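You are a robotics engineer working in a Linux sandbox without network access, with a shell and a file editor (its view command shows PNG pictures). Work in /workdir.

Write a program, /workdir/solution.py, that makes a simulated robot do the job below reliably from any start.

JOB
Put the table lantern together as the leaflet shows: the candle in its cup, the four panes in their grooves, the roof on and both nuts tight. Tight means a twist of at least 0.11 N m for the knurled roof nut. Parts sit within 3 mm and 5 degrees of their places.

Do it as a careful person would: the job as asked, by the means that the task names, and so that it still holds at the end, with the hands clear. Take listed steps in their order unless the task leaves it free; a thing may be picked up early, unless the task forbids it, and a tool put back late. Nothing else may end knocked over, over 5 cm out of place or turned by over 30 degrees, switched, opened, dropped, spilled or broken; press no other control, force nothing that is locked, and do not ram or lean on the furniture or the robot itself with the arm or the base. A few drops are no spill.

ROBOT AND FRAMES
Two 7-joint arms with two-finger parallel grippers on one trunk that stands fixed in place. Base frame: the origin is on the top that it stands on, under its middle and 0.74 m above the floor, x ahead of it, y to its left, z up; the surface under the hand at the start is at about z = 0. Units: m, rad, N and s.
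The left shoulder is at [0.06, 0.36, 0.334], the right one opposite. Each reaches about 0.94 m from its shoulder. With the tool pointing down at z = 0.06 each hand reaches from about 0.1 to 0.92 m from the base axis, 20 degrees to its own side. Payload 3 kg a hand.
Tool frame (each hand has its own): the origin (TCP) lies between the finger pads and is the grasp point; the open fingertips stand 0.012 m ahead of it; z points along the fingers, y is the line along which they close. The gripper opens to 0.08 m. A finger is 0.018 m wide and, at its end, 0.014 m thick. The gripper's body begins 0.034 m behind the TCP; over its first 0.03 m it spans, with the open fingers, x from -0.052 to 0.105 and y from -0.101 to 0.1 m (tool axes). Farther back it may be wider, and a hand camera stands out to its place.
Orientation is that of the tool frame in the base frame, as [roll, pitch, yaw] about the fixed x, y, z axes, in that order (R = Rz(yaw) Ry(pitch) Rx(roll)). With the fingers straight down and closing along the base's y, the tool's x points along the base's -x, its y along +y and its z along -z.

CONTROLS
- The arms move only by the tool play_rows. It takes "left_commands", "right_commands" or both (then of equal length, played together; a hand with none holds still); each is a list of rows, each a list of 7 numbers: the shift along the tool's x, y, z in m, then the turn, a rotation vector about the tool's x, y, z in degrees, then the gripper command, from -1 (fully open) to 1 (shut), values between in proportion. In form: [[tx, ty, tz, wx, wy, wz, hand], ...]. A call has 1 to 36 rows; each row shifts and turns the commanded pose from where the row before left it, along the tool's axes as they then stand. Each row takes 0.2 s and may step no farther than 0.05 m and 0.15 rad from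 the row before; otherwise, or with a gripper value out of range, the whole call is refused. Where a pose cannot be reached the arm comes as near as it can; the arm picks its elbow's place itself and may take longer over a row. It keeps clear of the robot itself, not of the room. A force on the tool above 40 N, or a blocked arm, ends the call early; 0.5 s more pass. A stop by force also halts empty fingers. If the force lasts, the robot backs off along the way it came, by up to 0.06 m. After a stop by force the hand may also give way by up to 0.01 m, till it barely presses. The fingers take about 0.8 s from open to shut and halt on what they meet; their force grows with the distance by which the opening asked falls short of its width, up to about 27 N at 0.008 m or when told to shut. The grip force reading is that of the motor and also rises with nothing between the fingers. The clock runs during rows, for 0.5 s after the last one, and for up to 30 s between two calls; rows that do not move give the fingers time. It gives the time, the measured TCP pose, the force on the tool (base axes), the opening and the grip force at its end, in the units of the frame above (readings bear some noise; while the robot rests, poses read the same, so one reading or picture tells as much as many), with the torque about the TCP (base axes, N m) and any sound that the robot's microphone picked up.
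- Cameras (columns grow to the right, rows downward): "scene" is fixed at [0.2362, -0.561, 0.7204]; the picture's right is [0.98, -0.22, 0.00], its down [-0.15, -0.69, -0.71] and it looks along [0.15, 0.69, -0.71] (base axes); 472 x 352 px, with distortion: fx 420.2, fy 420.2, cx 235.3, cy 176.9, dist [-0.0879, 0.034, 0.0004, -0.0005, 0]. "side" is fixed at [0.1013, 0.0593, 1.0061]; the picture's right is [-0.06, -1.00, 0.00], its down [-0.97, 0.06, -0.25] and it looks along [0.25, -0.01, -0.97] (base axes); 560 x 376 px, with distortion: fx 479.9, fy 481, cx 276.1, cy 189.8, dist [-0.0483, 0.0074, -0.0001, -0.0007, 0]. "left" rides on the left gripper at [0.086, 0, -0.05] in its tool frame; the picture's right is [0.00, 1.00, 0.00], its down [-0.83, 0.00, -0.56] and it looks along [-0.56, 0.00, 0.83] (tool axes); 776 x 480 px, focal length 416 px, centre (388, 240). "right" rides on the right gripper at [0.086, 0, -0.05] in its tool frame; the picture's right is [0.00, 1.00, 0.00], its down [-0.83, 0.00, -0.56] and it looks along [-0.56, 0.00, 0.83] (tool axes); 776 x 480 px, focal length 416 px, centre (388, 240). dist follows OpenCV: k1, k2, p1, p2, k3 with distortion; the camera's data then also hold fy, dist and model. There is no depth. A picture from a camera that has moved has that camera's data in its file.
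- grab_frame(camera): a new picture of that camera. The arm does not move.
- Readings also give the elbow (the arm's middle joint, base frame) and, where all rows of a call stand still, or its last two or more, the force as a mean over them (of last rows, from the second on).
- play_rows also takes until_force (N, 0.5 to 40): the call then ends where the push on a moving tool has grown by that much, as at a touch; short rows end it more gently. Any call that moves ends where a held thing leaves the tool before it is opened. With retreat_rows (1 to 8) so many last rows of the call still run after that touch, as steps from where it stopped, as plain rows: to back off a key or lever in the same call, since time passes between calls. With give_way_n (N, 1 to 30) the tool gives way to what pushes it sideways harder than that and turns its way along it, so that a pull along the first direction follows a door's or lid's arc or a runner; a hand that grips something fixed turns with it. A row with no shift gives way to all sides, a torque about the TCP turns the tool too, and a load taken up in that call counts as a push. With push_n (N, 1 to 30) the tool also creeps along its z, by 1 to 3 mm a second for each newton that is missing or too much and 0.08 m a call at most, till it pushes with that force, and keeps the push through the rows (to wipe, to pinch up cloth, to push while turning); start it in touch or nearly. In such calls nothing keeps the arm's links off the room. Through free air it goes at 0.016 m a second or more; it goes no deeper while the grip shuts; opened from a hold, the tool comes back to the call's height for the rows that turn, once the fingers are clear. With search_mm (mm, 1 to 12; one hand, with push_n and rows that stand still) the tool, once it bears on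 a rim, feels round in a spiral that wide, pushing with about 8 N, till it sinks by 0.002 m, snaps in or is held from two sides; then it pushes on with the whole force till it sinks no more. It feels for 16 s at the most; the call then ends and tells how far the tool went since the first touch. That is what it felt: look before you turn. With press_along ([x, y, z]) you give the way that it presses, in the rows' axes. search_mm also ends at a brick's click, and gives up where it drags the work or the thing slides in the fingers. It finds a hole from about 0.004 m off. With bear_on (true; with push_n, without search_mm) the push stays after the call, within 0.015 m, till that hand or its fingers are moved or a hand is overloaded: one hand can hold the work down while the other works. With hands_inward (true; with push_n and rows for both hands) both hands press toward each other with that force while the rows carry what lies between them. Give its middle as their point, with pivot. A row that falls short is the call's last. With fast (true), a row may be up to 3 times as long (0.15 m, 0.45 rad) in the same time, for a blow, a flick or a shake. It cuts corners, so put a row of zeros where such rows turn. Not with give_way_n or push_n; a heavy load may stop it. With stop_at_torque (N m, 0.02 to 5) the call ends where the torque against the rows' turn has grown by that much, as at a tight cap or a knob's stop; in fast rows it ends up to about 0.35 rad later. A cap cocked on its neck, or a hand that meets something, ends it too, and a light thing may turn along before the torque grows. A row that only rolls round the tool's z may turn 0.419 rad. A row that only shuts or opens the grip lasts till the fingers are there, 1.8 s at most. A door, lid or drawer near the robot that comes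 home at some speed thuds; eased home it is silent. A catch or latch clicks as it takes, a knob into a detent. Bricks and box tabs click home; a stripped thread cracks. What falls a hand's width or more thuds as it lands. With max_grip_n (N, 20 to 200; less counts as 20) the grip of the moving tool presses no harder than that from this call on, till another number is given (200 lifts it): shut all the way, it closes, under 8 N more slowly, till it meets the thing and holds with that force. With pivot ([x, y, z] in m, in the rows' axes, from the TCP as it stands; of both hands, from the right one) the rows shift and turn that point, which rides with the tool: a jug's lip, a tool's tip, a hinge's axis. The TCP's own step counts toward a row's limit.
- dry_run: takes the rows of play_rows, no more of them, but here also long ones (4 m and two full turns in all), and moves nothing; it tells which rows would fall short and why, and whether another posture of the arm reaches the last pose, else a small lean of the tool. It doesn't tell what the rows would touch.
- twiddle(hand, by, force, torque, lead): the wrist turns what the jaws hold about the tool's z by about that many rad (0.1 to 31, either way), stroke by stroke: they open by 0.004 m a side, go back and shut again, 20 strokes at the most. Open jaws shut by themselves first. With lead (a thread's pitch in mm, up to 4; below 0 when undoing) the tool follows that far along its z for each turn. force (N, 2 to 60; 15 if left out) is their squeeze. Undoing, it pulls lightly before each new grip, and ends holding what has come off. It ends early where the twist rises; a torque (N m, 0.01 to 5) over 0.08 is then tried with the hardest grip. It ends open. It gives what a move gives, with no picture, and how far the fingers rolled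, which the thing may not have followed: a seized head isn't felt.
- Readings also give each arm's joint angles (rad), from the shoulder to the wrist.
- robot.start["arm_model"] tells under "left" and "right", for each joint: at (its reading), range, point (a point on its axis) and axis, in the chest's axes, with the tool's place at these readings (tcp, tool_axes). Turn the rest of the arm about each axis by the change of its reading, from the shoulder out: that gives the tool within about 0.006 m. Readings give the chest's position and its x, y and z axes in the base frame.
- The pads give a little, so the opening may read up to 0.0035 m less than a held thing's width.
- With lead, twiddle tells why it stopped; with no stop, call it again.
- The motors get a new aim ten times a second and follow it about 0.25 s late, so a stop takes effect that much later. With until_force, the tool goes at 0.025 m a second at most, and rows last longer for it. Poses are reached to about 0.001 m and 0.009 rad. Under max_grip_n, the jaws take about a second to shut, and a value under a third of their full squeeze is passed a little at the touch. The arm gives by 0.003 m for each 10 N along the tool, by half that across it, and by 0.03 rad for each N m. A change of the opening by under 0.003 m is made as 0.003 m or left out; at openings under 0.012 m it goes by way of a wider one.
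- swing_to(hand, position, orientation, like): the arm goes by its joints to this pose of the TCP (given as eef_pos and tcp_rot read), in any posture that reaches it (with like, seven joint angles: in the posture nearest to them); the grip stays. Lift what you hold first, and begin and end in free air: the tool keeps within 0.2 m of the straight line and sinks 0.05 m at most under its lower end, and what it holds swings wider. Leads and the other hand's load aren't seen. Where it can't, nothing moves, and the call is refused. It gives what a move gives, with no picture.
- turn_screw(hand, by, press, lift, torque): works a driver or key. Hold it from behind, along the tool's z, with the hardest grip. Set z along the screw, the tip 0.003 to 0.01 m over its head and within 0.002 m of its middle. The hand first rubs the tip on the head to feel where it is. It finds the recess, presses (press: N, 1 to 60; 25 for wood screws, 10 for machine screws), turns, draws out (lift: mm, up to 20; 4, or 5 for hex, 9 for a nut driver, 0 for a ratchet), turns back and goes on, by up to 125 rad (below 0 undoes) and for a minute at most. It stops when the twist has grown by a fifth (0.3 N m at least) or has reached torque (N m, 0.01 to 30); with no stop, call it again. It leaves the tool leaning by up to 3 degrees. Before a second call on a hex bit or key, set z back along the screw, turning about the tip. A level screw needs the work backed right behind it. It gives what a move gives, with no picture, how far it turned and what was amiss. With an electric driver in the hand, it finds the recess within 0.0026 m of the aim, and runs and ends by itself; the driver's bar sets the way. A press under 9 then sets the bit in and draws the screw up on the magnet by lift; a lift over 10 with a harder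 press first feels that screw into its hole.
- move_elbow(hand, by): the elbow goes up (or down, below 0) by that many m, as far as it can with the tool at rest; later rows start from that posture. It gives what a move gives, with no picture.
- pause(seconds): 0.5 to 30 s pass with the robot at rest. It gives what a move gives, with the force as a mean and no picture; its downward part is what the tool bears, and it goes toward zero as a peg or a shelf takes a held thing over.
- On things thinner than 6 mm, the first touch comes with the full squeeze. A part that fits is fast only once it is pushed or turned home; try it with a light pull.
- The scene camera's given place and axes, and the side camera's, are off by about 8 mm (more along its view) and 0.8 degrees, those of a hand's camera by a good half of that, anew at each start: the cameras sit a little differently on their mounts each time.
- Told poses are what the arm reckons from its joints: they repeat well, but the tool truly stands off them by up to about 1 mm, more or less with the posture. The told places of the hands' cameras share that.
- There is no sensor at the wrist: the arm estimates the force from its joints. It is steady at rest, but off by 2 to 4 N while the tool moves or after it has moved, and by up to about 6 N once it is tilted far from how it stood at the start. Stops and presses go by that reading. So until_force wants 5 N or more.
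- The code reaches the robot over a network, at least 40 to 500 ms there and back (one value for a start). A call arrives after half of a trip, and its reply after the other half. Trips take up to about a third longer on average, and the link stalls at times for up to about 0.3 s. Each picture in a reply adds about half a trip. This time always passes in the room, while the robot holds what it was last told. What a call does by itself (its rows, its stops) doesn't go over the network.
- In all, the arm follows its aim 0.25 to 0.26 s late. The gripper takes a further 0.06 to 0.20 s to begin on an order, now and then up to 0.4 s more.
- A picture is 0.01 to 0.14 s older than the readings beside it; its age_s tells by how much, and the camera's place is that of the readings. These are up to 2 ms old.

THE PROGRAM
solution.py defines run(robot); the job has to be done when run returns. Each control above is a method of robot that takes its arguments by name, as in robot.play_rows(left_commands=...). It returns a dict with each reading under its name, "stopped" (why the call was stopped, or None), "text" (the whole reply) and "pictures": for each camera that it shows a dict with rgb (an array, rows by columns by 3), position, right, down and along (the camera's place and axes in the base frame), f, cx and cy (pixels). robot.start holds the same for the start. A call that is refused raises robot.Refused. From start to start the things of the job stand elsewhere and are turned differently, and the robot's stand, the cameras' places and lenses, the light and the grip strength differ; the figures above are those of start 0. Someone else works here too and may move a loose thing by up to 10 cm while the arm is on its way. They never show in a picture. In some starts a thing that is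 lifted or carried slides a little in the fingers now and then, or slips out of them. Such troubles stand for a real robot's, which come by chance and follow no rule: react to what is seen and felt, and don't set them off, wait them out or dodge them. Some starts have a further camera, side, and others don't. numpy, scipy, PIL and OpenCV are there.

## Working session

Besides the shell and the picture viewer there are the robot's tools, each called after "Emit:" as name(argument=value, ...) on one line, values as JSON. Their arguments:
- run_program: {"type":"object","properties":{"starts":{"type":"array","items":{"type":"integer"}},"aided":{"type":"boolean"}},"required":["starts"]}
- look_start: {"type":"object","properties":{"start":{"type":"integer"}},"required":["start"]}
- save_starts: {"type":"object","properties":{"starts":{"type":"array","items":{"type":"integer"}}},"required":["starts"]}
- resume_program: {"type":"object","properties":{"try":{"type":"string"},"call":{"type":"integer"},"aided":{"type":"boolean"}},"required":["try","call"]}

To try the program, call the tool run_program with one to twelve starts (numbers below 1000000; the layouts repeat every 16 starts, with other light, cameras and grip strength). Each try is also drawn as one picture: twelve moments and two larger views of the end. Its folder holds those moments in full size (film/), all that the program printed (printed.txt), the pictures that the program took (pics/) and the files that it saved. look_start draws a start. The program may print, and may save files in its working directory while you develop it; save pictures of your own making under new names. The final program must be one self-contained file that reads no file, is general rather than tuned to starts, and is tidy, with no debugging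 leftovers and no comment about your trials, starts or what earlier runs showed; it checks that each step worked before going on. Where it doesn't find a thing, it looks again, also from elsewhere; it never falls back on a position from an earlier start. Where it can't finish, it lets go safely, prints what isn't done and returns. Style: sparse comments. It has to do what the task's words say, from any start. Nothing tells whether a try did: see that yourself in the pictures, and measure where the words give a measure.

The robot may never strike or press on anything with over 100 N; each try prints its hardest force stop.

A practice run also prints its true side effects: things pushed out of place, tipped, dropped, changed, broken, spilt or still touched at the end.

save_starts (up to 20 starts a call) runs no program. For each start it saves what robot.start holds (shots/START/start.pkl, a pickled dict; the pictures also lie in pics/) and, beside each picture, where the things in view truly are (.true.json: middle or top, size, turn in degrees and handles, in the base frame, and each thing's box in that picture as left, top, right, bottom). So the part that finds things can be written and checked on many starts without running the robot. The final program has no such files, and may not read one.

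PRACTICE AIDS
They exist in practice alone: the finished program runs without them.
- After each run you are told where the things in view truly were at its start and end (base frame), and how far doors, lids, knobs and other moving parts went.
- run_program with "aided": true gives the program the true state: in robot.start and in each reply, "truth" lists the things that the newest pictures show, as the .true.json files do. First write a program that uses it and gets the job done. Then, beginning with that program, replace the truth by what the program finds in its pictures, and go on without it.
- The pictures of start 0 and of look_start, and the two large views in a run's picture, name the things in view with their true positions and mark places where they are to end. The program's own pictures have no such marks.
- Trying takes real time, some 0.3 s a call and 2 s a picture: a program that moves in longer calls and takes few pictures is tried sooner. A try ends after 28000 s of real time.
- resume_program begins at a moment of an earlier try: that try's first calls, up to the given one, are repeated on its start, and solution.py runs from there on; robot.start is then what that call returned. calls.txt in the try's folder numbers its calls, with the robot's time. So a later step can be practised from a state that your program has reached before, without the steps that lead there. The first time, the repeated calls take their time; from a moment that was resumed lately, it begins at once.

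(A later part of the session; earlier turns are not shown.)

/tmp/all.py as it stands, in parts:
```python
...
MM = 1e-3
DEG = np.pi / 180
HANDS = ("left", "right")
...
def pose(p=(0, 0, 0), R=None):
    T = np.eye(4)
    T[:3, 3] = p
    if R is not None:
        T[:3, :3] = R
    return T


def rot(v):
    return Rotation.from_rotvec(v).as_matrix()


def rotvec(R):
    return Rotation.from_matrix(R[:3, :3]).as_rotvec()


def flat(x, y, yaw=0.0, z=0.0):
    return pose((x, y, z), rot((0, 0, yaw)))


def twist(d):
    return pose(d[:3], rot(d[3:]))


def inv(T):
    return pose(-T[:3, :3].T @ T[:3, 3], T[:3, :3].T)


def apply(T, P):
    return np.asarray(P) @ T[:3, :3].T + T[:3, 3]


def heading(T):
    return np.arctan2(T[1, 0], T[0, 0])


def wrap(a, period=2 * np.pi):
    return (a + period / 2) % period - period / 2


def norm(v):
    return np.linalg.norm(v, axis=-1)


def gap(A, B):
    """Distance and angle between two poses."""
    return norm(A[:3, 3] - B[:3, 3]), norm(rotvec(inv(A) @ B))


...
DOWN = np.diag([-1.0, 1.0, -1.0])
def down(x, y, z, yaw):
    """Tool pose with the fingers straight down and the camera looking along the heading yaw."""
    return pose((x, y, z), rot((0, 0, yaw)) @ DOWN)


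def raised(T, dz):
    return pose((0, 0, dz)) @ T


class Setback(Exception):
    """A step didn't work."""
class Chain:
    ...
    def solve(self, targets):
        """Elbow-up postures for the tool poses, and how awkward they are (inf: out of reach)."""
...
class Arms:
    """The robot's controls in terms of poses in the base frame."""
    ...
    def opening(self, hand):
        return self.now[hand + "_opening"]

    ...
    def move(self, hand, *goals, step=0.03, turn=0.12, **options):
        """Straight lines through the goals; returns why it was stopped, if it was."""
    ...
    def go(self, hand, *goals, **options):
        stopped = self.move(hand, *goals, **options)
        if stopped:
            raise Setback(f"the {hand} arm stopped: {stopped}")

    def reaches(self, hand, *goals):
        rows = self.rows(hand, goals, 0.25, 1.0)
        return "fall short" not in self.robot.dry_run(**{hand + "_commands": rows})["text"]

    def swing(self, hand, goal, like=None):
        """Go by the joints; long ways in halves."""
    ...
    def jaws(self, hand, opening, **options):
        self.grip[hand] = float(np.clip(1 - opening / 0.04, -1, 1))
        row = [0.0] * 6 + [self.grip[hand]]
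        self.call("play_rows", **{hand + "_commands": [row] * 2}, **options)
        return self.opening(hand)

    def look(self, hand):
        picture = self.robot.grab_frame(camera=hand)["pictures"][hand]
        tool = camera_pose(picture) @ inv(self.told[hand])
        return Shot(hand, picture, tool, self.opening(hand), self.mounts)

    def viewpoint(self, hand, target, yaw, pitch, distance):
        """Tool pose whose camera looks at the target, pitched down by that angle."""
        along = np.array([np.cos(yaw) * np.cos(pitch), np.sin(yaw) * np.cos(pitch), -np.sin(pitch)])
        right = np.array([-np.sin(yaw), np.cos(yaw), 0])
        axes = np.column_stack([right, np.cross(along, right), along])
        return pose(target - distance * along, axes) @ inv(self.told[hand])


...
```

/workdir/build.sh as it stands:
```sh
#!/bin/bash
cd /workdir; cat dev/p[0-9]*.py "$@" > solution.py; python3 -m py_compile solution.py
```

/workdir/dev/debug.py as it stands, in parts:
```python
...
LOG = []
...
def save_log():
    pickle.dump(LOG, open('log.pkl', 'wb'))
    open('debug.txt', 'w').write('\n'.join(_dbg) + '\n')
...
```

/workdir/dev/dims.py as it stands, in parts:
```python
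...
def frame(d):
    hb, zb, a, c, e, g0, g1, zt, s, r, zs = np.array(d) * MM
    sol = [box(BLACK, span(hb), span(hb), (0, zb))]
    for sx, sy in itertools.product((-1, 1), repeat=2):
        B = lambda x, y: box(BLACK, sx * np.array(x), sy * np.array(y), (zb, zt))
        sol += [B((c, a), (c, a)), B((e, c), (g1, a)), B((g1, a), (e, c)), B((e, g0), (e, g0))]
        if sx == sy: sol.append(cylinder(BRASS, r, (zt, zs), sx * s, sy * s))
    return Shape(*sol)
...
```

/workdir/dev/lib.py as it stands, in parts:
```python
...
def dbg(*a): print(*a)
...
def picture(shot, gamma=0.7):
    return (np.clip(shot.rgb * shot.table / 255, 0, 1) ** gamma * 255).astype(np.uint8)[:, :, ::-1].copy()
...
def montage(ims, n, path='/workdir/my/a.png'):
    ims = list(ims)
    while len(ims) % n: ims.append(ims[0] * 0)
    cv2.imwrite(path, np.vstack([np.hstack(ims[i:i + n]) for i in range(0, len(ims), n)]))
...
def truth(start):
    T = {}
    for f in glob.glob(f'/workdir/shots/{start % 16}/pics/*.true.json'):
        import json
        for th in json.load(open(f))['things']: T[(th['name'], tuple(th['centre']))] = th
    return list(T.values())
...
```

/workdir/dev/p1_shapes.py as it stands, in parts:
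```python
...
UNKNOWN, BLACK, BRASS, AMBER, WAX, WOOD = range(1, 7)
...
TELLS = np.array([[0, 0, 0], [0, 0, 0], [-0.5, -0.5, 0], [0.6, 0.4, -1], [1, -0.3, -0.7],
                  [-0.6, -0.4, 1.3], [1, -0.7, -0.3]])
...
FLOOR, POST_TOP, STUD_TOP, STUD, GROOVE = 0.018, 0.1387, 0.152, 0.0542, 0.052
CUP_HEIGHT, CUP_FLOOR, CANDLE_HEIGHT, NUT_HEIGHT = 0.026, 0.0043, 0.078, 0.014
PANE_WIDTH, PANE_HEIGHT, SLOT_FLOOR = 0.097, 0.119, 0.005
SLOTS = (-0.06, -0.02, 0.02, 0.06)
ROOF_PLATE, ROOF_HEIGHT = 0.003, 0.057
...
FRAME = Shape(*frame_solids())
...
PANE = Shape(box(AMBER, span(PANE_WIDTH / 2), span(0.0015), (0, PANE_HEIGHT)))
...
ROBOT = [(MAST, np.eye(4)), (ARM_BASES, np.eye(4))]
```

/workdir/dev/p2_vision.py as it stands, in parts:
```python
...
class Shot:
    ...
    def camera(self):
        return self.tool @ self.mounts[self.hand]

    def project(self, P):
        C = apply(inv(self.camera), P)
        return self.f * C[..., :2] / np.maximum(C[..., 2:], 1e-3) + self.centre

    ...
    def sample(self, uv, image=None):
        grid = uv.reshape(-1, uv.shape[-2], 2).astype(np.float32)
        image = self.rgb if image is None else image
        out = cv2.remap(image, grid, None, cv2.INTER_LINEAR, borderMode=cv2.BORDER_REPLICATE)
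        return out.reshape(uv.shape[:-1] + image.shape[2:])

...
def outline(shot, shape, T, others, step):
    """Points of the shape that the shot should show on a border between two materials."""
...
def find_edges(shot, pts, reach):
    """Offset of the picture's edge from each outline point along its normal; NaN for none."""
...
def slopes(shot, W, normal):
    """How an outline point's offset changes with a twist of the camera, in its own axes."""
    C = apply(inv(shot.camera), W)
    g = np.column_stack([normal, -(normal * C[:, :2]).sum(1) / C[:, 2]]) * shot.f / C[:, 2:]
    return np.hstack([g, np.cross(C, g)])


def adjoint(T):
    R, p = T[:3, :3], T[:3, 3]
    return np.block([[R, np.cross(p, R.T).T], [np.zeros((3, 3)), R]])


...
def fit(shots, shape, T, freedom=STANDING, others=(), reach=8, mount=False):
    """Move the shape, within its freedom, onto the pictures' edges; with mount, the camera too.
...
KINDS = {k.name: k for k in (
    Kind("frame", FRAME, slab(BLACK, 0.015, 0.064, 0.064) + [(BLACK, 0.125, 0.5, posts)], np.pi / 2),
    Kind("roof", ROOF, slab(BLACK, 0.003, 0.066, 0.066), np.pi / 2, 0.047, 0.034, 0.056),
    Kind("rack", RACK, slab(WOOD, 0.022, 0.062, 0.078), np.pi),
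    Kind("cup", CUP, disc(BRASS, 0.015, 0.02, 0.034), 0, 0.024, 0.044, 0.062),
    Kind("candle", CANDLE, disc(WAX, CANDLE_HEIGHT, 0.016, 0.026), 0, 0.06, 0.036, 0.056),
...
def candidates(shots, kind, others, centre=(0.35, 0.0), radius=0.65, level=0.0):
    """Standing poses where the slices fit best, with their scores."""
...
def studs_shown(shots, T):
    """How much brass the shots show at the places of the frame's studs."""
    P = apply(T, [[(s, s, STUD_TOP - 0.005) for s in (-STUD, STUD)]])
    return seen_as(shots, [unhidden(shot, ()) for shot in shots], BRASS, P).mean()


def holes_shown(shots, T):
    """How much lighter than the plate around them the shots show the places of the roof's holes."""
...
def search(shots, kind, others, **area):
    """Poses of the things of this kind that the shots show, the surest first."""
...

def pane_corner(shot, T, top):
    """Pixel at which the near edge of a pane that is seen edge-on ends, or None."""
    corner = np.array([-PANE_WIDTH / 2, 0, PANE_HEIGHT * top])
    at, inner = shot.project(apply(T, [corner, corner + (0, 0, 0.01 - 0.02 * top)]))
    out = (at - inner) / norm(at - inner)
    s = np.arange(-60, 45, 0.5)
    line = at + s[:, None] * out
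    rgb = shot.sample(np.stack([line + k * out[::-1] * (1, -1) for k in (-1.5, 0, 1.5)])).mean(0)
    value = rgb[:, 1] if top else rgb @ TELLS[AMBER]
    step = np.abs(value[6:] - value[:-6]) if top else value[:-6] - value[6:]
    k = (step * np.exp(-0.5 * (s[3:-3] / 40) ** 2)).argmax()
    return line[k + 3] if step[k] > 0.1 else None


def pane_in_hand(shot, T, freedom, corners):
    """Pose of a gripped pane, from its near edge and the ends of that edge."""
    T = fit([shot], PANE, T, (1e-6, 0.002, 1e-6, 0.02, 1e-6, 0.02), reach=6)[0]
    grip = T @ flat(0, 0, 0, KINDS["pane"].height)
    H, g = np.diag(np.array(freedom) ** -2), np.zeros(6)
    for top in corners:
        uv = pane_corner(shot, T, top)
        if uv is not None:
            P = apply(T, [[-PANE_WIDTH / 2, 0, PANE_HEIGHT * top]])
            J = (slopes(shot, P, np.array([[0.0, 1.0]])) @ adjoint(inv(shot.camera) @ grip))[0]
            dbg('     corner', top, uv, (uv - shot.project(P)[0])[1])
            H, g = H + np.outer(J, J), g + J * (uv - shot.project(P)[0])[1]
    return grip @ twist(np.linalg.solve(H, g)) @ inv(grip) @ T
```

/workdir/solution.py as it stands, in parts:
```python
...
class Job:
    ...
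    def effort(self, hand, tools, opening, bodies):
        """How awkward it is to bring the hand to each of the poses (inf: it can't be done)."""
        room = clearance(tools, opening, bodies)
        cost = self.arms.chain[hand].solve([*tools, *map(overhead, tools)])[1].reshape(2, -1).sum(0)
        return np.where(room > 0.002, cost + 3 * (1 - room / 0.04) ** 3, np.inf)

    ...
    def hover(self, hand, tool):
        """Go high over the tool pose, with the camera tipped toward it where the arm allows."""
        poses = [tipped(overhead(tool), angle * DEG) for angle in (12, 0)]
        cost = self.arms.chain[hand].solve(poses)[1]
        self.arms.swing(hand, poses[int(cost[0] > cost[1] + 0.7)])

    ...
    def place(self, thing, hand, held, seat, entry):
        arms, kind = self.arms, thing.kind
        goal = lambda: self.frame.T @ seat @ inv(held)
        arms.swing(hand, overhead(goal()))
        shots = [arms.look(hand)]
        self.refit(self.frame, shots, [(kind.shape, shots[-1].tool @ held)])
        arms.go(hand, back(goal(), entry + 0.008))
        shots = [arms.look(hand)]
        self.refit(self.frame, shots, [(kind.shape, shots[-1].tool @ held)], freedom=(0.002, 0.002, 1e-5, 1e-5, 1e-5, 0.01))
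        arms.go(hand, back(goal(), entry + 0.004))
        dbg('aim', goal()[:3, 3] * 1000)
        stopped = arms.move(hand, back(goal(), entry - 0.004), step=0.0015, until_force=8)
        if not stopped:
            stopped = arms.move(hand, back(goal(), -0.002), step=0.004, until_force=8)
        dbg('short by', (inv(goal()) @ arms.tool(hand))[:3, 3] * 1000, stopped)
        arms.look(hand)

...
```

```bash
cd /workdir/dev && cat > p5_plan.py <<'EOF'
# ---------------------------------------------------------------- planning

TRAVEL = 0.32
SIDE = {"left": 1, "right": -1}


@dataclass(eq=False)
class Thing:
    """A thing and its pose, which is relative to the frame or the rack where it sits in one."""
    kind: Kind
    local: np.ndarray
    on: "Thing" = None

    @property
    def T(self):
        return self.on.T @ self.local if self.on else self.local

    @property
    def body(self):
        return self.kind.shape, self.T


def clearance(tools, opening, bodies):
    """For each tool pose, how near the hand comes to the bodies on its way in along the fingers."""
    y = opening / 2
    boxes = [(0, 0, 0.031, 0.103, -0.034), (0.027, 0, 0.08, 0.02, -0.032), (0, 0, 0.039, 0.039, -0.1)]
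    for s in (-1, 1):
        boxes += [(0, s * (y + 0.0075), 0.011, 0.0075, 0.012), (0, s * (y + 0.014), 0.014, 0.014, -0.01),
                  (s * 0.05, s * 0.05, 0.03, 0.03, -0.104)]
    points = np.vstack([apply(T, shape.points) for shape, T in bodies])
    nearest = []
    for tool in tools:
        P = apply(inv(tool), points)
        P = P[(norm(P[:, :2]) < 0.16) & (P[:, 2] < 0.05)]
        nearest.append(min(
            norm(np.maximum(0, np.column_stack([np.abs(P[:, :2] - b[:2]) - b[2:4], P[:, 2] - b[4]])))
            .min(initial=0.04) for b in boxes))
    return np.array(nearest)


def tipped(tool, angle):
    return tool @ pose(R=rot((0, angle, 0)))


def back(tool, distance):
    return tool @ pose((0, 0, -distance))


def overhead(tool):
    return back(tool, (tool[2, 3] - TRAVEL) / tool[2, 2])


def grasps(thing, lean):
    """Tool poses that take the thing from above, leaning about the line that the jaws close on."""
    kind = thing.kind
    turns = np.arange(0, 360, 180 if kind.name == "pane" else 15) * DEG
    return [tipped(thing.T @ down(0, 0, kind.height + 0.008 * abs(lean), turn), lean) for turn in turns]


def grip_on(thing, tool):
    """The thing's pose in the frame of the tool that grips it; round things face as the tool does."""
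    T = thing.T
    if not thing.kind.period:
        T = flat(*T[:2, 3], np.arctan2(-tool[0, 1], tool[1, 1]), T[2, 3])
    held = inv(tool) @ T
    held[1, 3] = 0
    return held


QUARTERS = np.arange(4) * np.pi / 2
NUT_RISE = 0.0053
SEATS = {
    "cup": [flat(0, 0, a, FLOOR) for a in QUARTERS],
    "candle": [flat(0, 0, a, FLOOR + CUP_FLOOR) for a in QUARTERS],
    "pane": [flat(0, 0, a) @ flat(0, GROOVE, b, FLOOR) for a in QUARTERS for b in QUARTERS[::2]],
    "roof": [flat(0, 0, a, POST_TOP) for a in QUARTERS[::2]],
    "nut": [flat(0, 0, a) @ flat(-STUD, -STUD, b * DEG, POST_TOP + ROOF_PLATE + NUT_RISE)
            for a in QUARTERS[::2] for b in (15, 45, 75)]}
# How far each part travels from its first possible touch to its seat.
ENTRY = {"cup": 0.007, "candle": CUP_HEIGHT - CUP_FLOOR, "pane": POST_TOP - FLOOR,
         "roof": STUD_TOP - POST_TOP, "nut": 0.005}


EOF
cat > p6_job.py <<'EOF'
# ------------------------------------------------------------------- scene

COUNT = {"frame": 1, "leaflet": 1, "rack": 1, "roof": 1, "candle": 1, "cup": 1, "nut": 2}
VIEWS = (((0.2, 0.12, 0, 92, 0.55), (0.36, 0.12, 0, 82, 0.62)),
         ((0.2, 0.24, -50, 88, 0.5), (0.42, 0.26, 0, 85, 0.5), (0.42, -0.02, -30, 85, 0.5),
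          (0.14, 0.04, -110, 80, 0.5)))


class Scene:
    """What stands where, as the hands' cameras show it."""

    def __init__(self, robot):
        self.arms = Arms(robot)
        self.things = []
        self.frame = self.hand = self.load = None

    def named(self, name):
        return [thing for thing in self.things if thing.kind.name == name]

    def seated(self, name):
        return [thing for thing in self.named(name) if thing.on is self.frame]

    def loose(self, name):
        return [thing for thing in self.named(name) if thing.on is not self.frame]

    def bodies(self, *without):
        return ROBOT + [thing.body for thing in self.things if thing not in without]

    def hiding(self, *without):
        """All that may hide a thing in the working hand's picture."""
        carried = [(self.load.kind.shape, self.arms.tool(self.hand) @ self.load.local)] if self.load else []
        return self.bodies(*without) + carried

    def park(self, hand):
        self.arms.swing(hand, tipped(down(0.3, 0.38 * SIDE[hand], 1.0, 0), -60 * DEG))

    def use(self, hand):
        if self.hand not in (None, hand):
            self.park(self.hand)
        self.hand = hand

    def overview(self, hand, views):
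        self.use(hand)
        shots = []
        for x, y, yaw, pitch, distance in views:
            target = np.array([x, y * SIDE[hand], 0])
            tool = self.arms.viewpoint(hand, target, yaw * SIDE[hand] * DEG, pitch * DEG, distance)
            try:
                self.arms.swing(hand, tool)
            except Setback as setback:
                dbg('view', setback)
                continue
            shots.append(self.arms.look(hand))
        return shots

    def calibrate(self, hand, overview):
        """Find the frame, and the camera's place on its mount by turning the hand over it."""
        arms = self.arms
        for T in search(overview, KINDS["frame"], ROBOT)[:1]:
            yaws = wrap(heading(T), np.pi / 2) - SIDE[hand] * np.array([0, 80, 160, 220]) * DEG
            arms.swing(hand, down(*T[:2, 3], TRAVEL, yaws[0]))
            shots = []
            for yaw in yaws:
                arms.go(hand, down(*T[:2, 3], 0.22, yaw), turn=0.14)
                shots.append(arms.look(hand))
            arms.go(hand, overhead(arms.aim[hand]))
            T = fit(shots, FRAME, T, reach=24, mount=True)[0]
            T = max((T, T @ flat(0, 0, np.pi / 2)), key=lambda T: studs_shown(shots, T))
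            T, share = fit(shots + overview, FRAME, T, reach=5, mount=True)
            dbg('calibrated', hand, T[:3, 3] * 1000, heading(T) / DEG, share, arms.mounts[hand][:3, 3] * 1000, [round(studs_shown(shots, T @ flat(0, 0, a)), 2) for a in (0, np.pi / 2)])
            if share > 0.7:
                self.frame = Thing(KINDS["frame"], T)
                return True
            arms.mounts[hand] = arms.told[hand].copy()
        return False

    def survey(self):
        for hand in HANDS:
            self.arms.go(hand, raised(self.arms.aim[hand], max(0.02, 0.4 - self.arms.aim[hand][2, 3])))
            self.park(hand)
        shots = []
        for hand in HANDS:
            for views in VIEWS * 2:
                overview = self.overview(hand, views)
                if self.calibrate(hand, overview):
                    break
            else:
                raise Setback("the frame wasn't found")
            shots += overview
        self.things = [self.frame]
        self.discover(shots)

    def discover(self, shots):
        """Add the things that are missing, where the shots show them."""
        for name, count in COUNT.items():
            missing = count - len(self.named(name))
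            for T in search(shots, KINDS[name], self.bodies())[:missing] if missing else ():
                thing = Thing(KINDS[name], T)
                self.things.append(thing)
                dbg('found', name, T[:3, 3] * 1000, round(heading(T) / DEG, 1))
                if name == "rack":
                    self.things += [Thing(KINDS["pane"], pose((0, y, SLOT_FLOOR)), thing)
                                    for y in SLOTS[len(self.seated("pane")):]]

    def find(self, name):
        for views in VIEWS:
            for hand in sorted(HANDS, key=lambda hand: hand != self.hand):
                if not self.loose(name):
                    self.discover(self.overview(hand, views))
        if not self.loose(name):
            raise Setback(f"no {name} was found")

    def track(self, thing, shot):
        """Fit a standing thing anew, around its place if it was moved; tells whether it is there."""
        kind, before = thing.kind, thing.local
        covered = thing is self.frame and bool(self.seated("roof"))

        def places():
            yield before
            others = self.hiding(thing, *(part for part in self.things if part.on is thing))
            for T, _ in candidates([shot], KINDS["roof"] if covered else kind, others,
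                                   before[:2, 3], 0.13, POST_TOP * covered):
                turn = wrap(heading(T) - heading(before), kind.period) if kind.period else 0
                yield flat(*T[:2, 3], heading(before) + turn)

        for thing.local in places():
            T, share = fit([shot], kind.shape, thing.local, others=self.hiding(thing), reach=10)
            dbg('track', kind.name, T[:3, 3] * 1000, round(heading(T) / DEG, 2), 'moved', (T[:3, 3] - before[:3, 3]) * 1000, round(share, 2))
            if share > 0.5:
                thing.local = T
                return True
        thing.local = before
        return False

    def watch(self, shot, target):
        """Bring the target and its neighbours up to date; tells whether the target is there."""
        there = self.track(target, shot)
        for thing in self.things:
            if thing is not target and not thing.on and gap(thing.T, target.T)[0] < 0.25:
                edges = outline(shot, *thing.body, self.hiding(thing), 3)
                offsets = find_edges(shot, edges, 4)
                if len(offsets) > 25 and np.isfinite(offsets).mean() < 0.3:
                    self.track(thing, shot)
        return there


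EOF
cat > p7_work.py <<'EOF'
# --------------------------------------------------------------------- job

STEPS = (("cup", 1), ("candle", 1), ("pane", 4), ("roof", 1), ("nut", 2))
NUDGES = np.array([(0, 0), (0, 0), (1.2, 0), (-1.2, 0), (0, 1.2), (0, -1.2), (2.4, 0), (-2.4, 0)]) * MM
STROKE = np.pi / 2
TIGHT = 0.11


class Job(Scene):
    def __init__(self, robot):
        super().__init__(robot)
        self.tried, self.tight = [], []

    def effort(self, hand, tools, opening, bodies):
        """How awkward it is to bring the hand to each of the poses (inf: it can't be done)."""
        room = clearance(tools, opening, bodies)
        cost = self.arms.chain[hand].solve([*tools, *map(overhead, tools)])[1].reshape(2, -1).sum(0)
        for who, failed in self.tried:
            cost += [3 * (who == hand and np.less(gap(tool, failed), (0.02, 0.4)).all()) for tool in tools]
        return np.where(room > 0.002, cost + 3 * (1 - room / 0.04) ** 3, np.inf)

    def seating(self, hand, kind, held):
        """The easiest free seat for a part that is held like this, and its effort."""
        seats = [S for S in SEATS[kind.name]
                 if all(gap(S, part.local)[0] > 0.02 for part in self.seated(kind.name))]
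        tools = [self.frame.T @ S @ inv(held) for S in seats]
        cost = self.effort(hand, tools, kind.width + 0.008, self.bodies())
        return seats[cost.argmin()], cost.min()

    def plan(self, things):
        """The thing, hand and grasp to go for. What can't go straight to a seat is moved first."""
        kind, best = things[0].kind, (np.inf,)
        for lean in (0,) if kind.name == "pane" else (0, -15, 15, -30):
            if best[0] < 8 + abs(lean) / 10 and lean:
                break
            options = []
            for thing, hand in itertools.product(things, HANDS):
                tools = grasps(thing, lean * DEG)
                cost = self.effort(hand, tools, kind.opening, self.bodies(thing, thing.on))
                cost += 0.8 * (hand != self.hand) + abs(lean) / 10
                options += [(c, thing, hand, tool) for c, tool in zip(cost, tools)]
            known = {}
            for cost, thing, hand, tool in sorted(options, key=lambda option: option[0]):
                if cost >= best[0]:
                    break
                held = grip_on(thing, tool)
                key = hand, tuple(held.round(2).flat)
                if key not in known:
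                    known[key] = np.inf if lean else self.seating(hand, kind, held)[1]
                cost += known[key] if kind.name == "pane" else min(known[key], 8)
                best = min(best, (cost, thing, hand, tool), key=lambda option: option[0])
        if np.isinf(best[0]):
            raise Setback(f"no hand can get at the {kind.name}")
        dbg('plan', kind.name, round(best[0], 2), best[2], best[3][:3, 3] * 1000, rotvec(best[3][:3, :3] @ DOWN) / DEG)
        return best[1:]

    def hover(self, tool):
        """Go high over the tool pose, with the camera tipped toward it where the arm allows."""
        poses = [tipped(overhead(tool), angle * DEG) for angle in (12, 0)]
        cost = self.arms.chain[self.hand].solve(poses)[1]
        self.arms.swing(self.hand, poses[int(cost[0] > cost[1] + 0.7)])

    def holds(self, kind):
        return abs(self.arms.opening(self.hand) - kind.width + 0.0005) < 0.002

    def sight(self, thing, tool):
        """Look at a thing from over the tool pose, and check that it hasn't gone elsewhere."""
        base, before = thing.on or thing, thing.T
        shot = self.arms.look(self.hand)
        if not self.watch(shot, base):
            if base is not self.frame:
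                self.things = [other for other in self.things if base not in (other, other.on)]
            raise Setback(f"the {base.kind.name} isn't where it was")
        if gap(before, thing.T)[0] > 0.012:
            raise Setback(f"the {base.kind.name} has been moved")
        return shot, thing.T @ inv(before) @ tool

    def pick(self, name):
        self.find(name)
        thing, hand, grasp = self.plan(self.loose(name))
        arms, kind = self.arms, thing.kind
        self.use(hand)
        self.hover(grasp)
        arms.jaws(hand, kind.opening)
        shot, grasp = self.sight(thing, grasp)
        if name == "roof" and holes_shown([shot], thing.T @ flat(0, 0, np.pi / 2)) > holes_shown([shot], thing.T):
            thing.local = thing.T @ flat(0, 0, np.pi / 2)
            raise Setback("the roof's holes lie on its other diagonal")
        self.tried.append((hand, grasp))
        if not arms.reaches(hand, overhead(grasp), grasp):
            raise Setback(f"the {hand} arm doesn't reach the {name}")
        arms.go(hand, overhead(grasp), back(grasp, 0.05))
        shot, base = arms.look(hand), thing.on or thing
        T, share = fit([shot], *base.body, others=self.hiding(base))
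        dbg('near', base.kind.name, (T[:3, 3] - base.T[:3, 3]) * 1000, round(share, 2))
        if share < 0.3:
            raise Setback(f"the {name} isn't under the hand")
        if base is thing:
            grasp, thing.local = T @ inv(thing.T) @ grasp, T
        arms.go(hand, back(grasp, 0.035))
        arms.go(hand, grasp, step=0.005, until_force=10)
        arms.jaws(hand, 0)
        if not self.holds(kind):
            raise Setback(f"the jaws missed the {name}")
        held = grip_on(thing, arms.tool(hand))
        if name == "pane":
            shot = arms.look(hand)
            held = inv(shot.tool) @ pane_in_hand(shot, shot.tool @ held, slid=False)
        else: arms.look(hand)  # dbg
        dbg('held', held[:3, 3] * 1000)
        self.things.remove(thing)
        self.load = Thing(kind, held)
        self.taken = thing
        arms.go(hand, back(grasp, 0.03), step=0.01)
        arms.go(hand, overhead(grasp))
        self.tried.pop()

    def regard(self, shot):
        """Check that the load is still held, and follow a slide in the fingers."""
        kind, T = self.load.kind, shot.tool @ self.load.local
        if not self.holds(kind):
            raise Setback(f"the {kind.name} has slipped out")
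        if kind.name == "pane":
            seen, share = pane_in_hand(shot, T, slid=True), 1
        else:
            seen, share = fit([shot], kind.shape, T, (0.002, 0.002, 0.003, 0.03, 0.03, 0.03),
                              self.bodies(), reach=14)
        dbg('regard', kind.name, (inv(T) @ seen)[:3, 3] * 1000, rotvec(inv(T) @ seen) / DEG, round(share, 2))
        if share > 0.4 and np.greater(gap(T, seen), (0.0015, 2.5 * DEG)).any():
            dbg('SLID')
            self.load.local = inv(shot.tool) @ seen

    def lower(self, goal, entry):
        """Lower the load till it bears; tells whether it got to the goal."""
        arms, hand = self.arms, self.hand
        arms.go(hand, raised(goal, entry + 0.004))
        if not arms.move(hand, raised(goal, entry - 0.005), step=0.0015, until_force=8):
            arms.move(hand, raised(goal, -0.004), step=0.004, until_force=8)
        if not self.holds(self.load.kind):
            raise Setback(f"the {self.load.kind.name} has slipped out")
        dbg('short by', (arms.tool(hand)[:3, 3] - goal[:3, 3]) * 1000)
        return arms.tool(hand)[2, 3] - goal[2, 3] < min(entry / 2, 0.005)

    def let_go(self, local, on=None):
        arms, hand = self.arms, self.hand
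        thing = Thing(self.load.kind, local, on)
        self.things.append(thing)
        self.load = None
        arms.jaws(hand, thing.kind.width + 0.012)
        arms.go(hand, back(arms.aim[hand], 0.03), step=0.01)
        arms.go(hand, overhead(arms.aim[hand]))
        return thing

    def set_down(self):
        """Put the load on a free spot of the table."""
        arms, hand, held = self.arms, self.hand, self.load.local
        points = np.vstack([apply(T, shape.points) for shape, T in self.bodies()])
        spots = np.array(list(itertools.product(np.arange(0.16, 0.48, 0.02), np.arange(-0.3, 0.31, 0.02))))
        room = np.array([norm(points[:, :2] - spot).min() for spot in spots]) - self.load.kind.shape.half[0, 0]
        score = np.minimum(room, 0.08) - 0.1 * norm(spots - (0.3, 0))
        places = [flat(*spots[i], a) for i in np.argsort(-score)[:8] for a in QUARTERS]
        cost = self.effort(hand, [T @ inv(held) for T in places], self.load.kind.opening, self.bodies())
        goal = places[cost.argmin()] @ inv(held)
        dbg('set down', places[cost.argmin()][:3, 3] * 1000, cost.min())
        arms.swing(hand, overhead(goal))
        if not self.lower(goal, 0.01):
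            self.tried.append((hand, goal))
            raise Setback(f"the {self.load.kind.name} couldn't be set down")
        self.let_go(places[cost.argmin()])

    def place(self):
        arms, hand, load, name = self.arms, self.hand, self.load, self.load.kind.name
        seat, cost = self.seating(hand, load.kind, load.local)
        dbg('seat', name, seat[:3, 3] * 1000, round(heading(seat) / DEG), round(cost, 2))
        if name != "pane" and (np.isinf(cost) or (load.local[2, 2] > -0.98)):
            return self.set_down()
        arms.swing(hand, overhead(self.frame.T @ seat @ inv(load.local)))
        for nudge in NUDGES:
            self.regard(self.sight(self.frame, np.eye(4))[0])
            goal = self.frame.T @ seat @ flat(*nudge) @ inv(load.local)
            arms.go(hand, raised(goal, TRAVEL - goal[2, 3]), raised(goal, ENTRY[name] + 0.012))
            shot = arms.look(hand)
            T, share = fit([shot], FRAME, self.frame.T, (0.002, 0.002, 1e-5, 1e-5, 1e-5, 0.01), self.hiding(self.frame))
            dbg('near frame', (T[:3, 3] - self.frame.T[:3, 3]) * 1000, round(share, 2))
            if share > 0.5:
                self.frame.local = T
            if name != "pane": _ = load.local; self.regard(shot); load.local = _  # dbg
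            goal = self.frame.T @ seat @ flat(*nudge) @ inv(load.local)
            if self.lower(goal, ENTRY[name]):
                return self.verify(self.let_go(seat, self.frame))
            arms.look(hand)  # dbg
            arms.go(hand, raised(arms.aim[hand], TRAVEL - arms.aim[hand][2, 3]), step=0.02)
        self.tried.append((hand, goal))
        raise Setback(f"the {name} doesn't go into its seat")

    def verify(self, part):
        shot = self.arms.look(self.hand)
        T, share = fit([shot], *part.body, (0.003, 0.003, 1e-5, 1e-5, 1e-5, 0.03), self.hiding(part))
        dbg('verify', part.kind.name, (inv(part.T) @ T)[:3, 3] * 1000, round(share, 2), len(outline(shot, *part.body, self.hiding(part), 5)['uv']))

    def strokes(self, centre, count):
        arms, hand = self.arms, self.hand
        start, end = (centre @ flat(0, 0, s * STROKE / 2) for s in (-1, 1))
        for _ in range(count):
            arms.go(hand, start, turn=0.4)
            arms.jaws(hand, 0)
            if not self.holds(KINDS["nut"]):
                raise Setback("the jaws missed the nut on its stud")
            arms.go(hand, end, turn=0.3)
            arms.jaws(hand, 0.028)

    def twists(self, centre):
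        """The twist that the nut withstands, over four short turns."""
        arms, hand, found = self.arms, self.hand, []
        arms.go(hand, centre, turn=0.4)
        for k in range(1, 5):
            arms.jaws(hand, 0)
            arms.go(hand, centre @ flat(0, 0, 9 * k * DEG), turn=0.06)
            loaded = arms.now[hand + "_torque"][2]
            arms.jaws(hand, 0.028)
            found.append(loaded - arms.now[hand + "_torque"][2])
        dbg('twists', np.array(found))
        return sorted(found)

    def tighten(self, nut):
        arms = self.arms
        x, y = nut.local[:2, 3]
        local = down(x, y, POST_TOP + ROOF_PLATE + 0.0168, np.arctan2(-y, -x))
        tools = [self.frame.T @ local @ flat(0, 0, a) for a in np.linspace(-STROKE, STROKE, 5) / 2]
        self.use(min(HANDS, key=lambda hand: arms.chain[hand].solve(tools)[1].max() + (hand != self.hand)))
        hand = self.hand
        arms.swing(hand, overhead(tools[2]))
        arms.jaws(hand, 0.03)
        centre = self.sight(self.frame, tools[2])[1]
        arms.go(hand, overhead(centre), back(centre, 0.025))
        arms.look(hand)  # dbg
        arms.go(hand, centre, step=0.004, until_force=10)
        self.strokes(centre, 24)
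        for _ in range(6):
            self.strokes(centre, 2)
            if self.twists(centre)[-2] > TIGHT:
                self.strokes(centre, 1)
                self.tight.append(nut)
                break
        arms.go(hand, centre, turn=0.4)
        arms.look(hand)  # dbg
        arms.go(hand, back(centre, 0.03), step=0.01)
        arms.go(hand, overhead(centre))

    def retreat(self):
        """Back off to the travel height; what has left the fingers is expected below them."""
        arms, hand, load = self.arms, self.hand, self.load
        tool = arms.aim[hand] = arms.tool(hand)
        arms.look(hand)  # dbg
        if load and not self.holds(load.kind):
            self.load = None
            T = tool @ load.local
            self.things.append(self.taken if norm((T - self.taken.T)[:2, 3]) < 0.03 else
                               Thing(load.kind, flat(*T[:2, 3], heading(T))))
        elif not load and arms.grip[hand] == 1:
            arms.jaws(hand, arms.opening(hand) + 0.014)
        if tool[2, 3] < TRAVEL - 0.01:
            arms.move(hand, overhead(tool), step=0.02)

    def step(self, name):
        if name == "nut" and len(self.tight) < len(self.seated("nut")):
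            self.tighten(self.seated("nut")[-1])
        elif self.load:
            self.place()
        else:
            self.pick(name)

    def done(self, name):
        return len(self.tight if name == "nut" else self.seated(name))

    def assemble(self):
        self.survey()
        for name, count in STEPS:
            setbacks = 0
            while self.done(name) < count:
                try:
                    self.step(name)
                except Setback as setback:
                    print(setback)
                    dbg('SETBACK', setback)
                    setbacks += 1
                    self.retreat()
                    if setbacks > 5:
                        raise
        self.park(self.hand)


EOF
python3 - <<'EOF'
s=open('p2_vision.py').read()
a=s.index('def pane_corner')
s=s[:a]+'''def pane_corner(shot, T, top):
    """Row at which the near edge of a pane that is seen edge-on ends, or None."""
    corner = np.array([-PANE_WIDTH / 2, 0, PANE_HEIGHT * top])
    at, inner = shot.project(apply(T, [corner, corner + (0, 0, 0.01 - 0.02 * top)]))
    out = (at - inner) / norm(at - inner)
    s = np.arange(-60, 45, 0.5)
    line = at + s[:, None] * out
    rgb = shot.sample(np.stack([line + k * out[::-1] * (1, -1) for k in (-1.5, 0, 1.5)])).mean(0)
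    if top:
        step = np.abs(rgb[6:, 1] - rgb[:-6, 1])
        k = (step * np.exp(-0.5 * (s[3:-3] / 40) ** 2)).argmax()
        return line[k + 3, 1] if step[k] > 0.1 else None
    amber = rgb @ TELLS[AMBER]
    level = np.median(amber[:60])
    k = (amber < 0.45 * level).argmax()
    return line[k, 1] if level > 0.15 and k else None


def pane_in_hand(shot, T, slid):
    """Pose of a gripped pane within its plane, from the ends of its near edge."""
    seen = fit([shot], PANE, T, (1e-6, 0.002, 1e-6, 0.02, 1e-6, 0.02), reach=6)[0]
    dbg('     lateral', (inv(T) @ seen)[:3, 3] * 1000, rotvec(inv(T) @ seen) / DEG)
    grip = T @ flat(0, 0, 0, KINDS["pane"].height)
    freedom = (0.0007, 0, 0.004, 0, 0.06, 0) if slid else (0.003, 0, 0, 0, 0, 0)
    H, g = np.diag(np.add(freedom, 1e-7) ** -2), np.zeros(6)
    for top in (0, 1) if slid else (1,):
        row = pane_corner(shot, seen, top)
        if row is not None:
            P = apply(T, [[-PANE_WIDTH / 2, 0, PANE_HEIGHT * top]])
            J = (slopes(shot, P, np.array([[0.0, 1.0]])) @ adjoint(inv(shot.camera) @ grip))[0]
            dbg('     corner', top, round(row - shot.project(P)[0, 1], 1))
            H, g = H + np.outer(J, J), g + J * (row - shot.project(P)[0, 1])
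    return grip @ twist(np.linalg.solve(H, g)) @ inv(grip) @ T


'''
open('p2_vision.py','w').write(s)
EOF
cat > l5.py <<'EOF'
from lib import *
S=load('../runs/008_start0')
K=KINDS['pane']
H0=inv(down(0,0,K.height,0))
for a in (33,42,51,60):
    s=S[a]; T=pane_in_hand(s,s.tool@H0,False); H=inv(s.tool)@T
    for i in (a+2,a+3):
        s=S[i]; T=pane_in_hand(s,s.tool@H,True); D=inv(s.tool@H)@T; print(i,D[:3,3]*1000,rotvec(D)/DEG)
EOF
python3 l5.py | grep -v lateral | tr '\n' ' '
cat > l6.py <<'EOF'
# offline planning on the true layouts
from lib import *
import lib, time
class R:
    Refused=Exception
def world(s):
    r=R(); r.start=pickle.load(open(f'/workdir/shots/{s}/start.pkl','rb'))
    J=Job(r)
    for t in truth(s):
        n=t['name'].split()[-1]
        if n not in COUNT: continue
        th=Thing(KINDS[n],flat(*t['centre'][:2],t['yaw']*DEG)); J.things.append(th)
        if n=='frame': J.frame=th
        if n=='rack': J.things+=[Thing(KINDS['pane'],pose((0,y,SLOT_FLOOR)),th) for y in SLOTS]
    extra={2:(0.30,-0.08),12:(0.31,-0.05),9:None,5:None}
    if J.frame is None: J.frame=Thing(KINDS['frame'],flat(*extra[s],-88*DEG)); J.things.append(J.frame)
    J.hand='right'
    return J
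if __name__=='__main__':
  lib.dbg=lambda *a:None
  for s in range(16):
    J=world(s); out=[]; t0=time.time()
    for name,count in STEPS:
        for k in range(count):
            if not J.loose(name): continue
            try: th,hand,tool=J.plan(J.loose(name))
            except Setback as e: out.append(name+' FAIL'); continue
            J.things.remove(th); held=grip_on(th,tool); seat,c=J.seating(hand,th.kind,held)
            tk=J.effort(hand,[tool],th.kind.opening,J.bodies(th.on))[0]
            lean=np.arccos(-tool[2,2])/DEG
            out.append(f"{name} {hand[0]} {tk:.1f}+{c:.1f}"+(f" lean{lean:.0f}" if lean>1 else ''))
            J.hand=hand; J.things.append(Thing(th.kind,seat,J.frame))
    print(s,' | '.join(out),f'{time.time()-t0:.0f}s')
EOF
python3 l6.py
```

```text
     corner 1 -10.5      corner 0 -1.5      corner 1 -0.5 35 [-0.47  0.   -0.33] [ 0.    0.24 -0.  ]      corner 0 -25.0      corner 1 -0.5 36 [-8.14  0.   -4.06] [ 0.    4.21 -0.  ]      corner 1 -1.5      corner 0 -0.5      corner 1 1.0 44 [-0.21 -0.    0.05] [-0.    0.11  0.  ]      corner 0 -0.5      corner 1 1.0 45 [-0.21 -0.    0.05] [-0.    0.11 -0.  ]      corner 1 1.5      corner 0 -40.4      corner 1 0.0 53 [-13.74  -0.    -6.24] [-0.    7.15  0.  ]      corner 0 -9.5      corner 1 0.0 54 [-3.23 -0.   -1.61] [-0.    1.68  0.  ]      corner 1 -1.5      corner 0 -2.0      corner 1 0.0 62 [-0.68 -0.   -0.35] [-0.    0.35  0.  ]      corner 0 -2.0      corner 1 0.0 63 [-0.68 -0.   -0.35] [-0.    0.35  0.  ] 0 cup l 0.4+1.6 | candle l 0.1+0.8 | pane FAIL | pane FAIL | pane FAIL | pane FAIL | roof r 0.5+0.0 | nut r 0.0+1.7 | nut r 2.7+inf lean30 3s
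1 cup r 0.0+2.2 | candle l 0.0+0.8 | pane FAIL | pane FAIL | pane FAIL | pane FAIL | roof r 0.1+0.6 | nut r 0.0+2.0 | nut l 3.2+1.8 lean30 4s
2 cup r 2.1+1.8 | candle r 0.0+1.1 | pane FAIL | pane FAIL | pane FAIL | pane FAIL | roof r 0.0+0.2 | nut r 1.6+2.0 | nut FAIL 4s
3 cup l 1.6+inf lean15 | candle l 0.4+0.8 | pane FAIL | pane FAIL | pane FAIL | pane FAIL | roof l 0.0+0.0 | nut l 0.2+1.7 | nut l 0.7+1.7 2s
4 cup l 0.8+1.6 | candle l 0.0+0.8 | pane FAIL | pane FAIL | pane FAIL | pane FAIL | roof l 0.0+0.0 | nut l 0.0+1.7 | nut l 1.0+2.0 lean15 3s
5 cup r 0.0+1.6 | candle r 0.0+0.8 | roof r 0.0+0.0 | nut r 0.0+1.7 | nut r 0.0+1.9 1s
6 cup l 0.5+1.6 | candle r 0.0+1.4 | pane FAIL | pane FAIL | pane FAIL | pane FAIL | roof r 0.0+0.6 | nut r 0.0+2.0 | nut r 0.0+2.6 4s
7 cup l 2.0+1.6 | candle r 1.0+inf | pane FAIL | pane FAIL | pane FAIL | pane FAIL | roof r 0.0+0.2 | nut r 0.0+1.9 | nut FAIL 6s
8 cup r 0.3+1.7 | candle r 0.0+1.0 | pane FAIL | pane FAIL | pane FAIL | pane FAIL | roof r 0.0+0.1 | nut r 0.0+1.8 | nut r 0.0+1.9 3s
9 cup r 1.3+2.0 | candle r 0.2+0.8 | roof r 0.1+0.0 | nut r 0.0+1.7 | nut r 0.1+1.8 2s
10 cup l 2.0+1.6 | candle l 1.3+inf lean15 | pane FAIL | pane FAIL | pane FAIL | pane FAIL | roof l 1.1+0.0 | nut l 1.1+2.5 lean15 | nut r 3.7+1.5 lean30 5s
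11 cup r 0.3+2.0 | candle r 0.1+1.3 | pane FAIL | pane FAIL | pane FAIL | pane FAIL | roof r 0.0+0.5 | nut r 0.0+1.8 | nut r 2.4+inf lean30 3s
12 cup r 1.4+1.7 | candle r 0.0+0.9 | pane FAIL | pane FAIL | pane FAIL | pane FAIL | roof r 0.0+0.1 | nut r 0.0+1.8 | nut r 0.1+1.9 4s
13 cup r 1.3+1.6 | candle r 0.0+0.8 | pane FAIL | pane FAIL | pane FAIL | pane FAIL | roof r 0.0+0.0 | nut r 0.0+1.8 | nut FAIL 3s
14 cup r 1.8+1.6 | candle r 0.0+0.8 | pane FAIL | pane FAIL | pane FAIL | pane FAIL | roof r 1.0+0.0 | nut r 0.2+1.7 | nut r 1.1+1.8 2s
15 cup l 1.2+1.6 | candle l 0.6+0.8 | pane FAIL | pane FAIL | pane FAIL | pane FAIL | roof r 0.0+0.0 | nut r 0.0+1.7 | nut r 0.1+1.9 2s/workdir/dev/l6.py:30: RuntimeWarning: invalid value encountered in arccos
  lean=np.arccos(-tool[2,2])/DEG
```

```bash
cd /workdir && cat > dev/t8.py <<'EOF'
def run(robot):
    J = Job(robot); A = J.arms
    try:
        for hand in HANDS:
            A.go(hand, raised(A.aim[hand], 0.2))
        P = np.array([0.4, -0.12, 0.42])
        A.swing('right', down(*P, 0))
        A.jaws('right', 0.036)
        A.swing('left', A.viewpoint('left', P + (0, 0, 0.085), -90 * DEG, 12 * DEG, 0.36))
        for yaw in (0, -45, -90, 45, 90, 135, 180):
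            A.go('right', down(*P, yaw * DEG), turn=0.3)
            A.look('left'); LOG[-1]['other'] = A.tool('right')
    except Setback as e:
        dbg(e); print(e)
    finally:
        save_log()
EOF
./build.sh dev/debug.py dev/t8.py
```

```text
(no output)
```

Emit:
run_program(starts=[0])

```text
start 0: the program ran to its end; ended at 22 s after 19 calls; force stops 0; side effects: none; picture: runs/021_start0/film.png
truly, at the start (base frame, m): candle cup middle [0.334, 0.145, 0.013], turned -138.0 degrees; lantern candle middle [0.454, 0.104, 0.039], turned 139.0 degrees; amber pane middle [0.341, -0.192, 0.065], turned -88.0 degrees; amber pane middle [0.38, -0.19, 0.065], turned -88.0 degrees; amber pane middle [0.42, -0.188, 0.065], turned -88.0 degrees; amber pane middle [0.464, -0.186, 0.065], turned -88.0 degrees; lantern roof middle [0.329, 0.342, 0.029], turned -148.0 degrees; knurled roof nut middle [0.212, 0.108, 0.007], turned -120.0 degrees; knurled roof nut middle [0.351, 0.067, 0.007], turned 14.0 degrees; pane rack middle [0.402, -0.189, 0.013], turned -88.0 degrees; leaflet middle [0.631, 0.049, 0.133], turned -84.0 degrees; ashtray middle [0.687, 0.502, 0.018], turned -85.0 degrees; lantern frame middle [0.345, -0.032, 0.076], turned -85.0 degrees
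truly, at the end (base frame, m): candle cup middle [0.334, 0.145, 0.013], turned -138.0 degrees; lantern candle middle [0.454, 0.104, 0.039], turned 139.0 degrees; amber pane middle [0.341, -0.192, 0.065], turned -88.0 degrees; amber pane middle [0.38, -0.19, 0.065], turned -88.0 degrees; amber pane middle [0.42, -0.188, 0.065], turned -88.0 degrees; amber pane middle [0.464, -0.186, 0.065], turned -88.0 degrees; lantern roof middle [0.329, 0.342, 0.029], turned -148.0 degrees; knurled roof nut middle [0.212, 0.108, 0.007], turned -120.0 degrees; knurled roof nut middle [0.351, 0.067, 0.007], turned 14.0 degrees; lantern frame middle [0.345, -0.032, 0.076], turned -85.0 degrees; pane rack middle [0.402, -0.189, 0.013], turned -88.0 degrees; leaflet middle [0.631, 0.049, 0.133], turned -84.0 degrees
```

```bash
cd /workdir/dev && cat > l7.py <<'EOF'
from lib import *
S=load('../runs/021_start0')
ims=[]
for s in [S[i] for i in (0,2,4,6)]:
    im=picture(s)[:, 150:630].copy(); im=cv2.resize(im,None,fx=1.7,fy=1.7,interpolation=cv2.INTER_CUBIC)
    T=s.d['other']; eye=apply(inv(T),s.camera[:3,3]); ax=0 if abs(eye[1])>abs(eye[0]) else 1
    pt=lambda u,z: tuple(np.round((s.project(apply(T,np.array([u*(ax==0),u*(ax==1),z])))-(150,0))*1.7).astype(int).tolist())
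    for u in np.arange(-0.12,0.121,0.02):
        for z in np.arange(-0.2,0.021,0.02):
            cv2.circle(im,pt(u,z),2,(0,0,255) if abs(u)<1e-6 or abs(z)<1e-6 else (0,200,0),-1)
    cv2.putText(im,'+'+'xy'[ax],pt(0.1,0.02),0,0.7,(255,0,0),2)
    ims.append(im)
montage(ims,2)
EOF
python3 l7.py && echo ok
```

```text
ok
```

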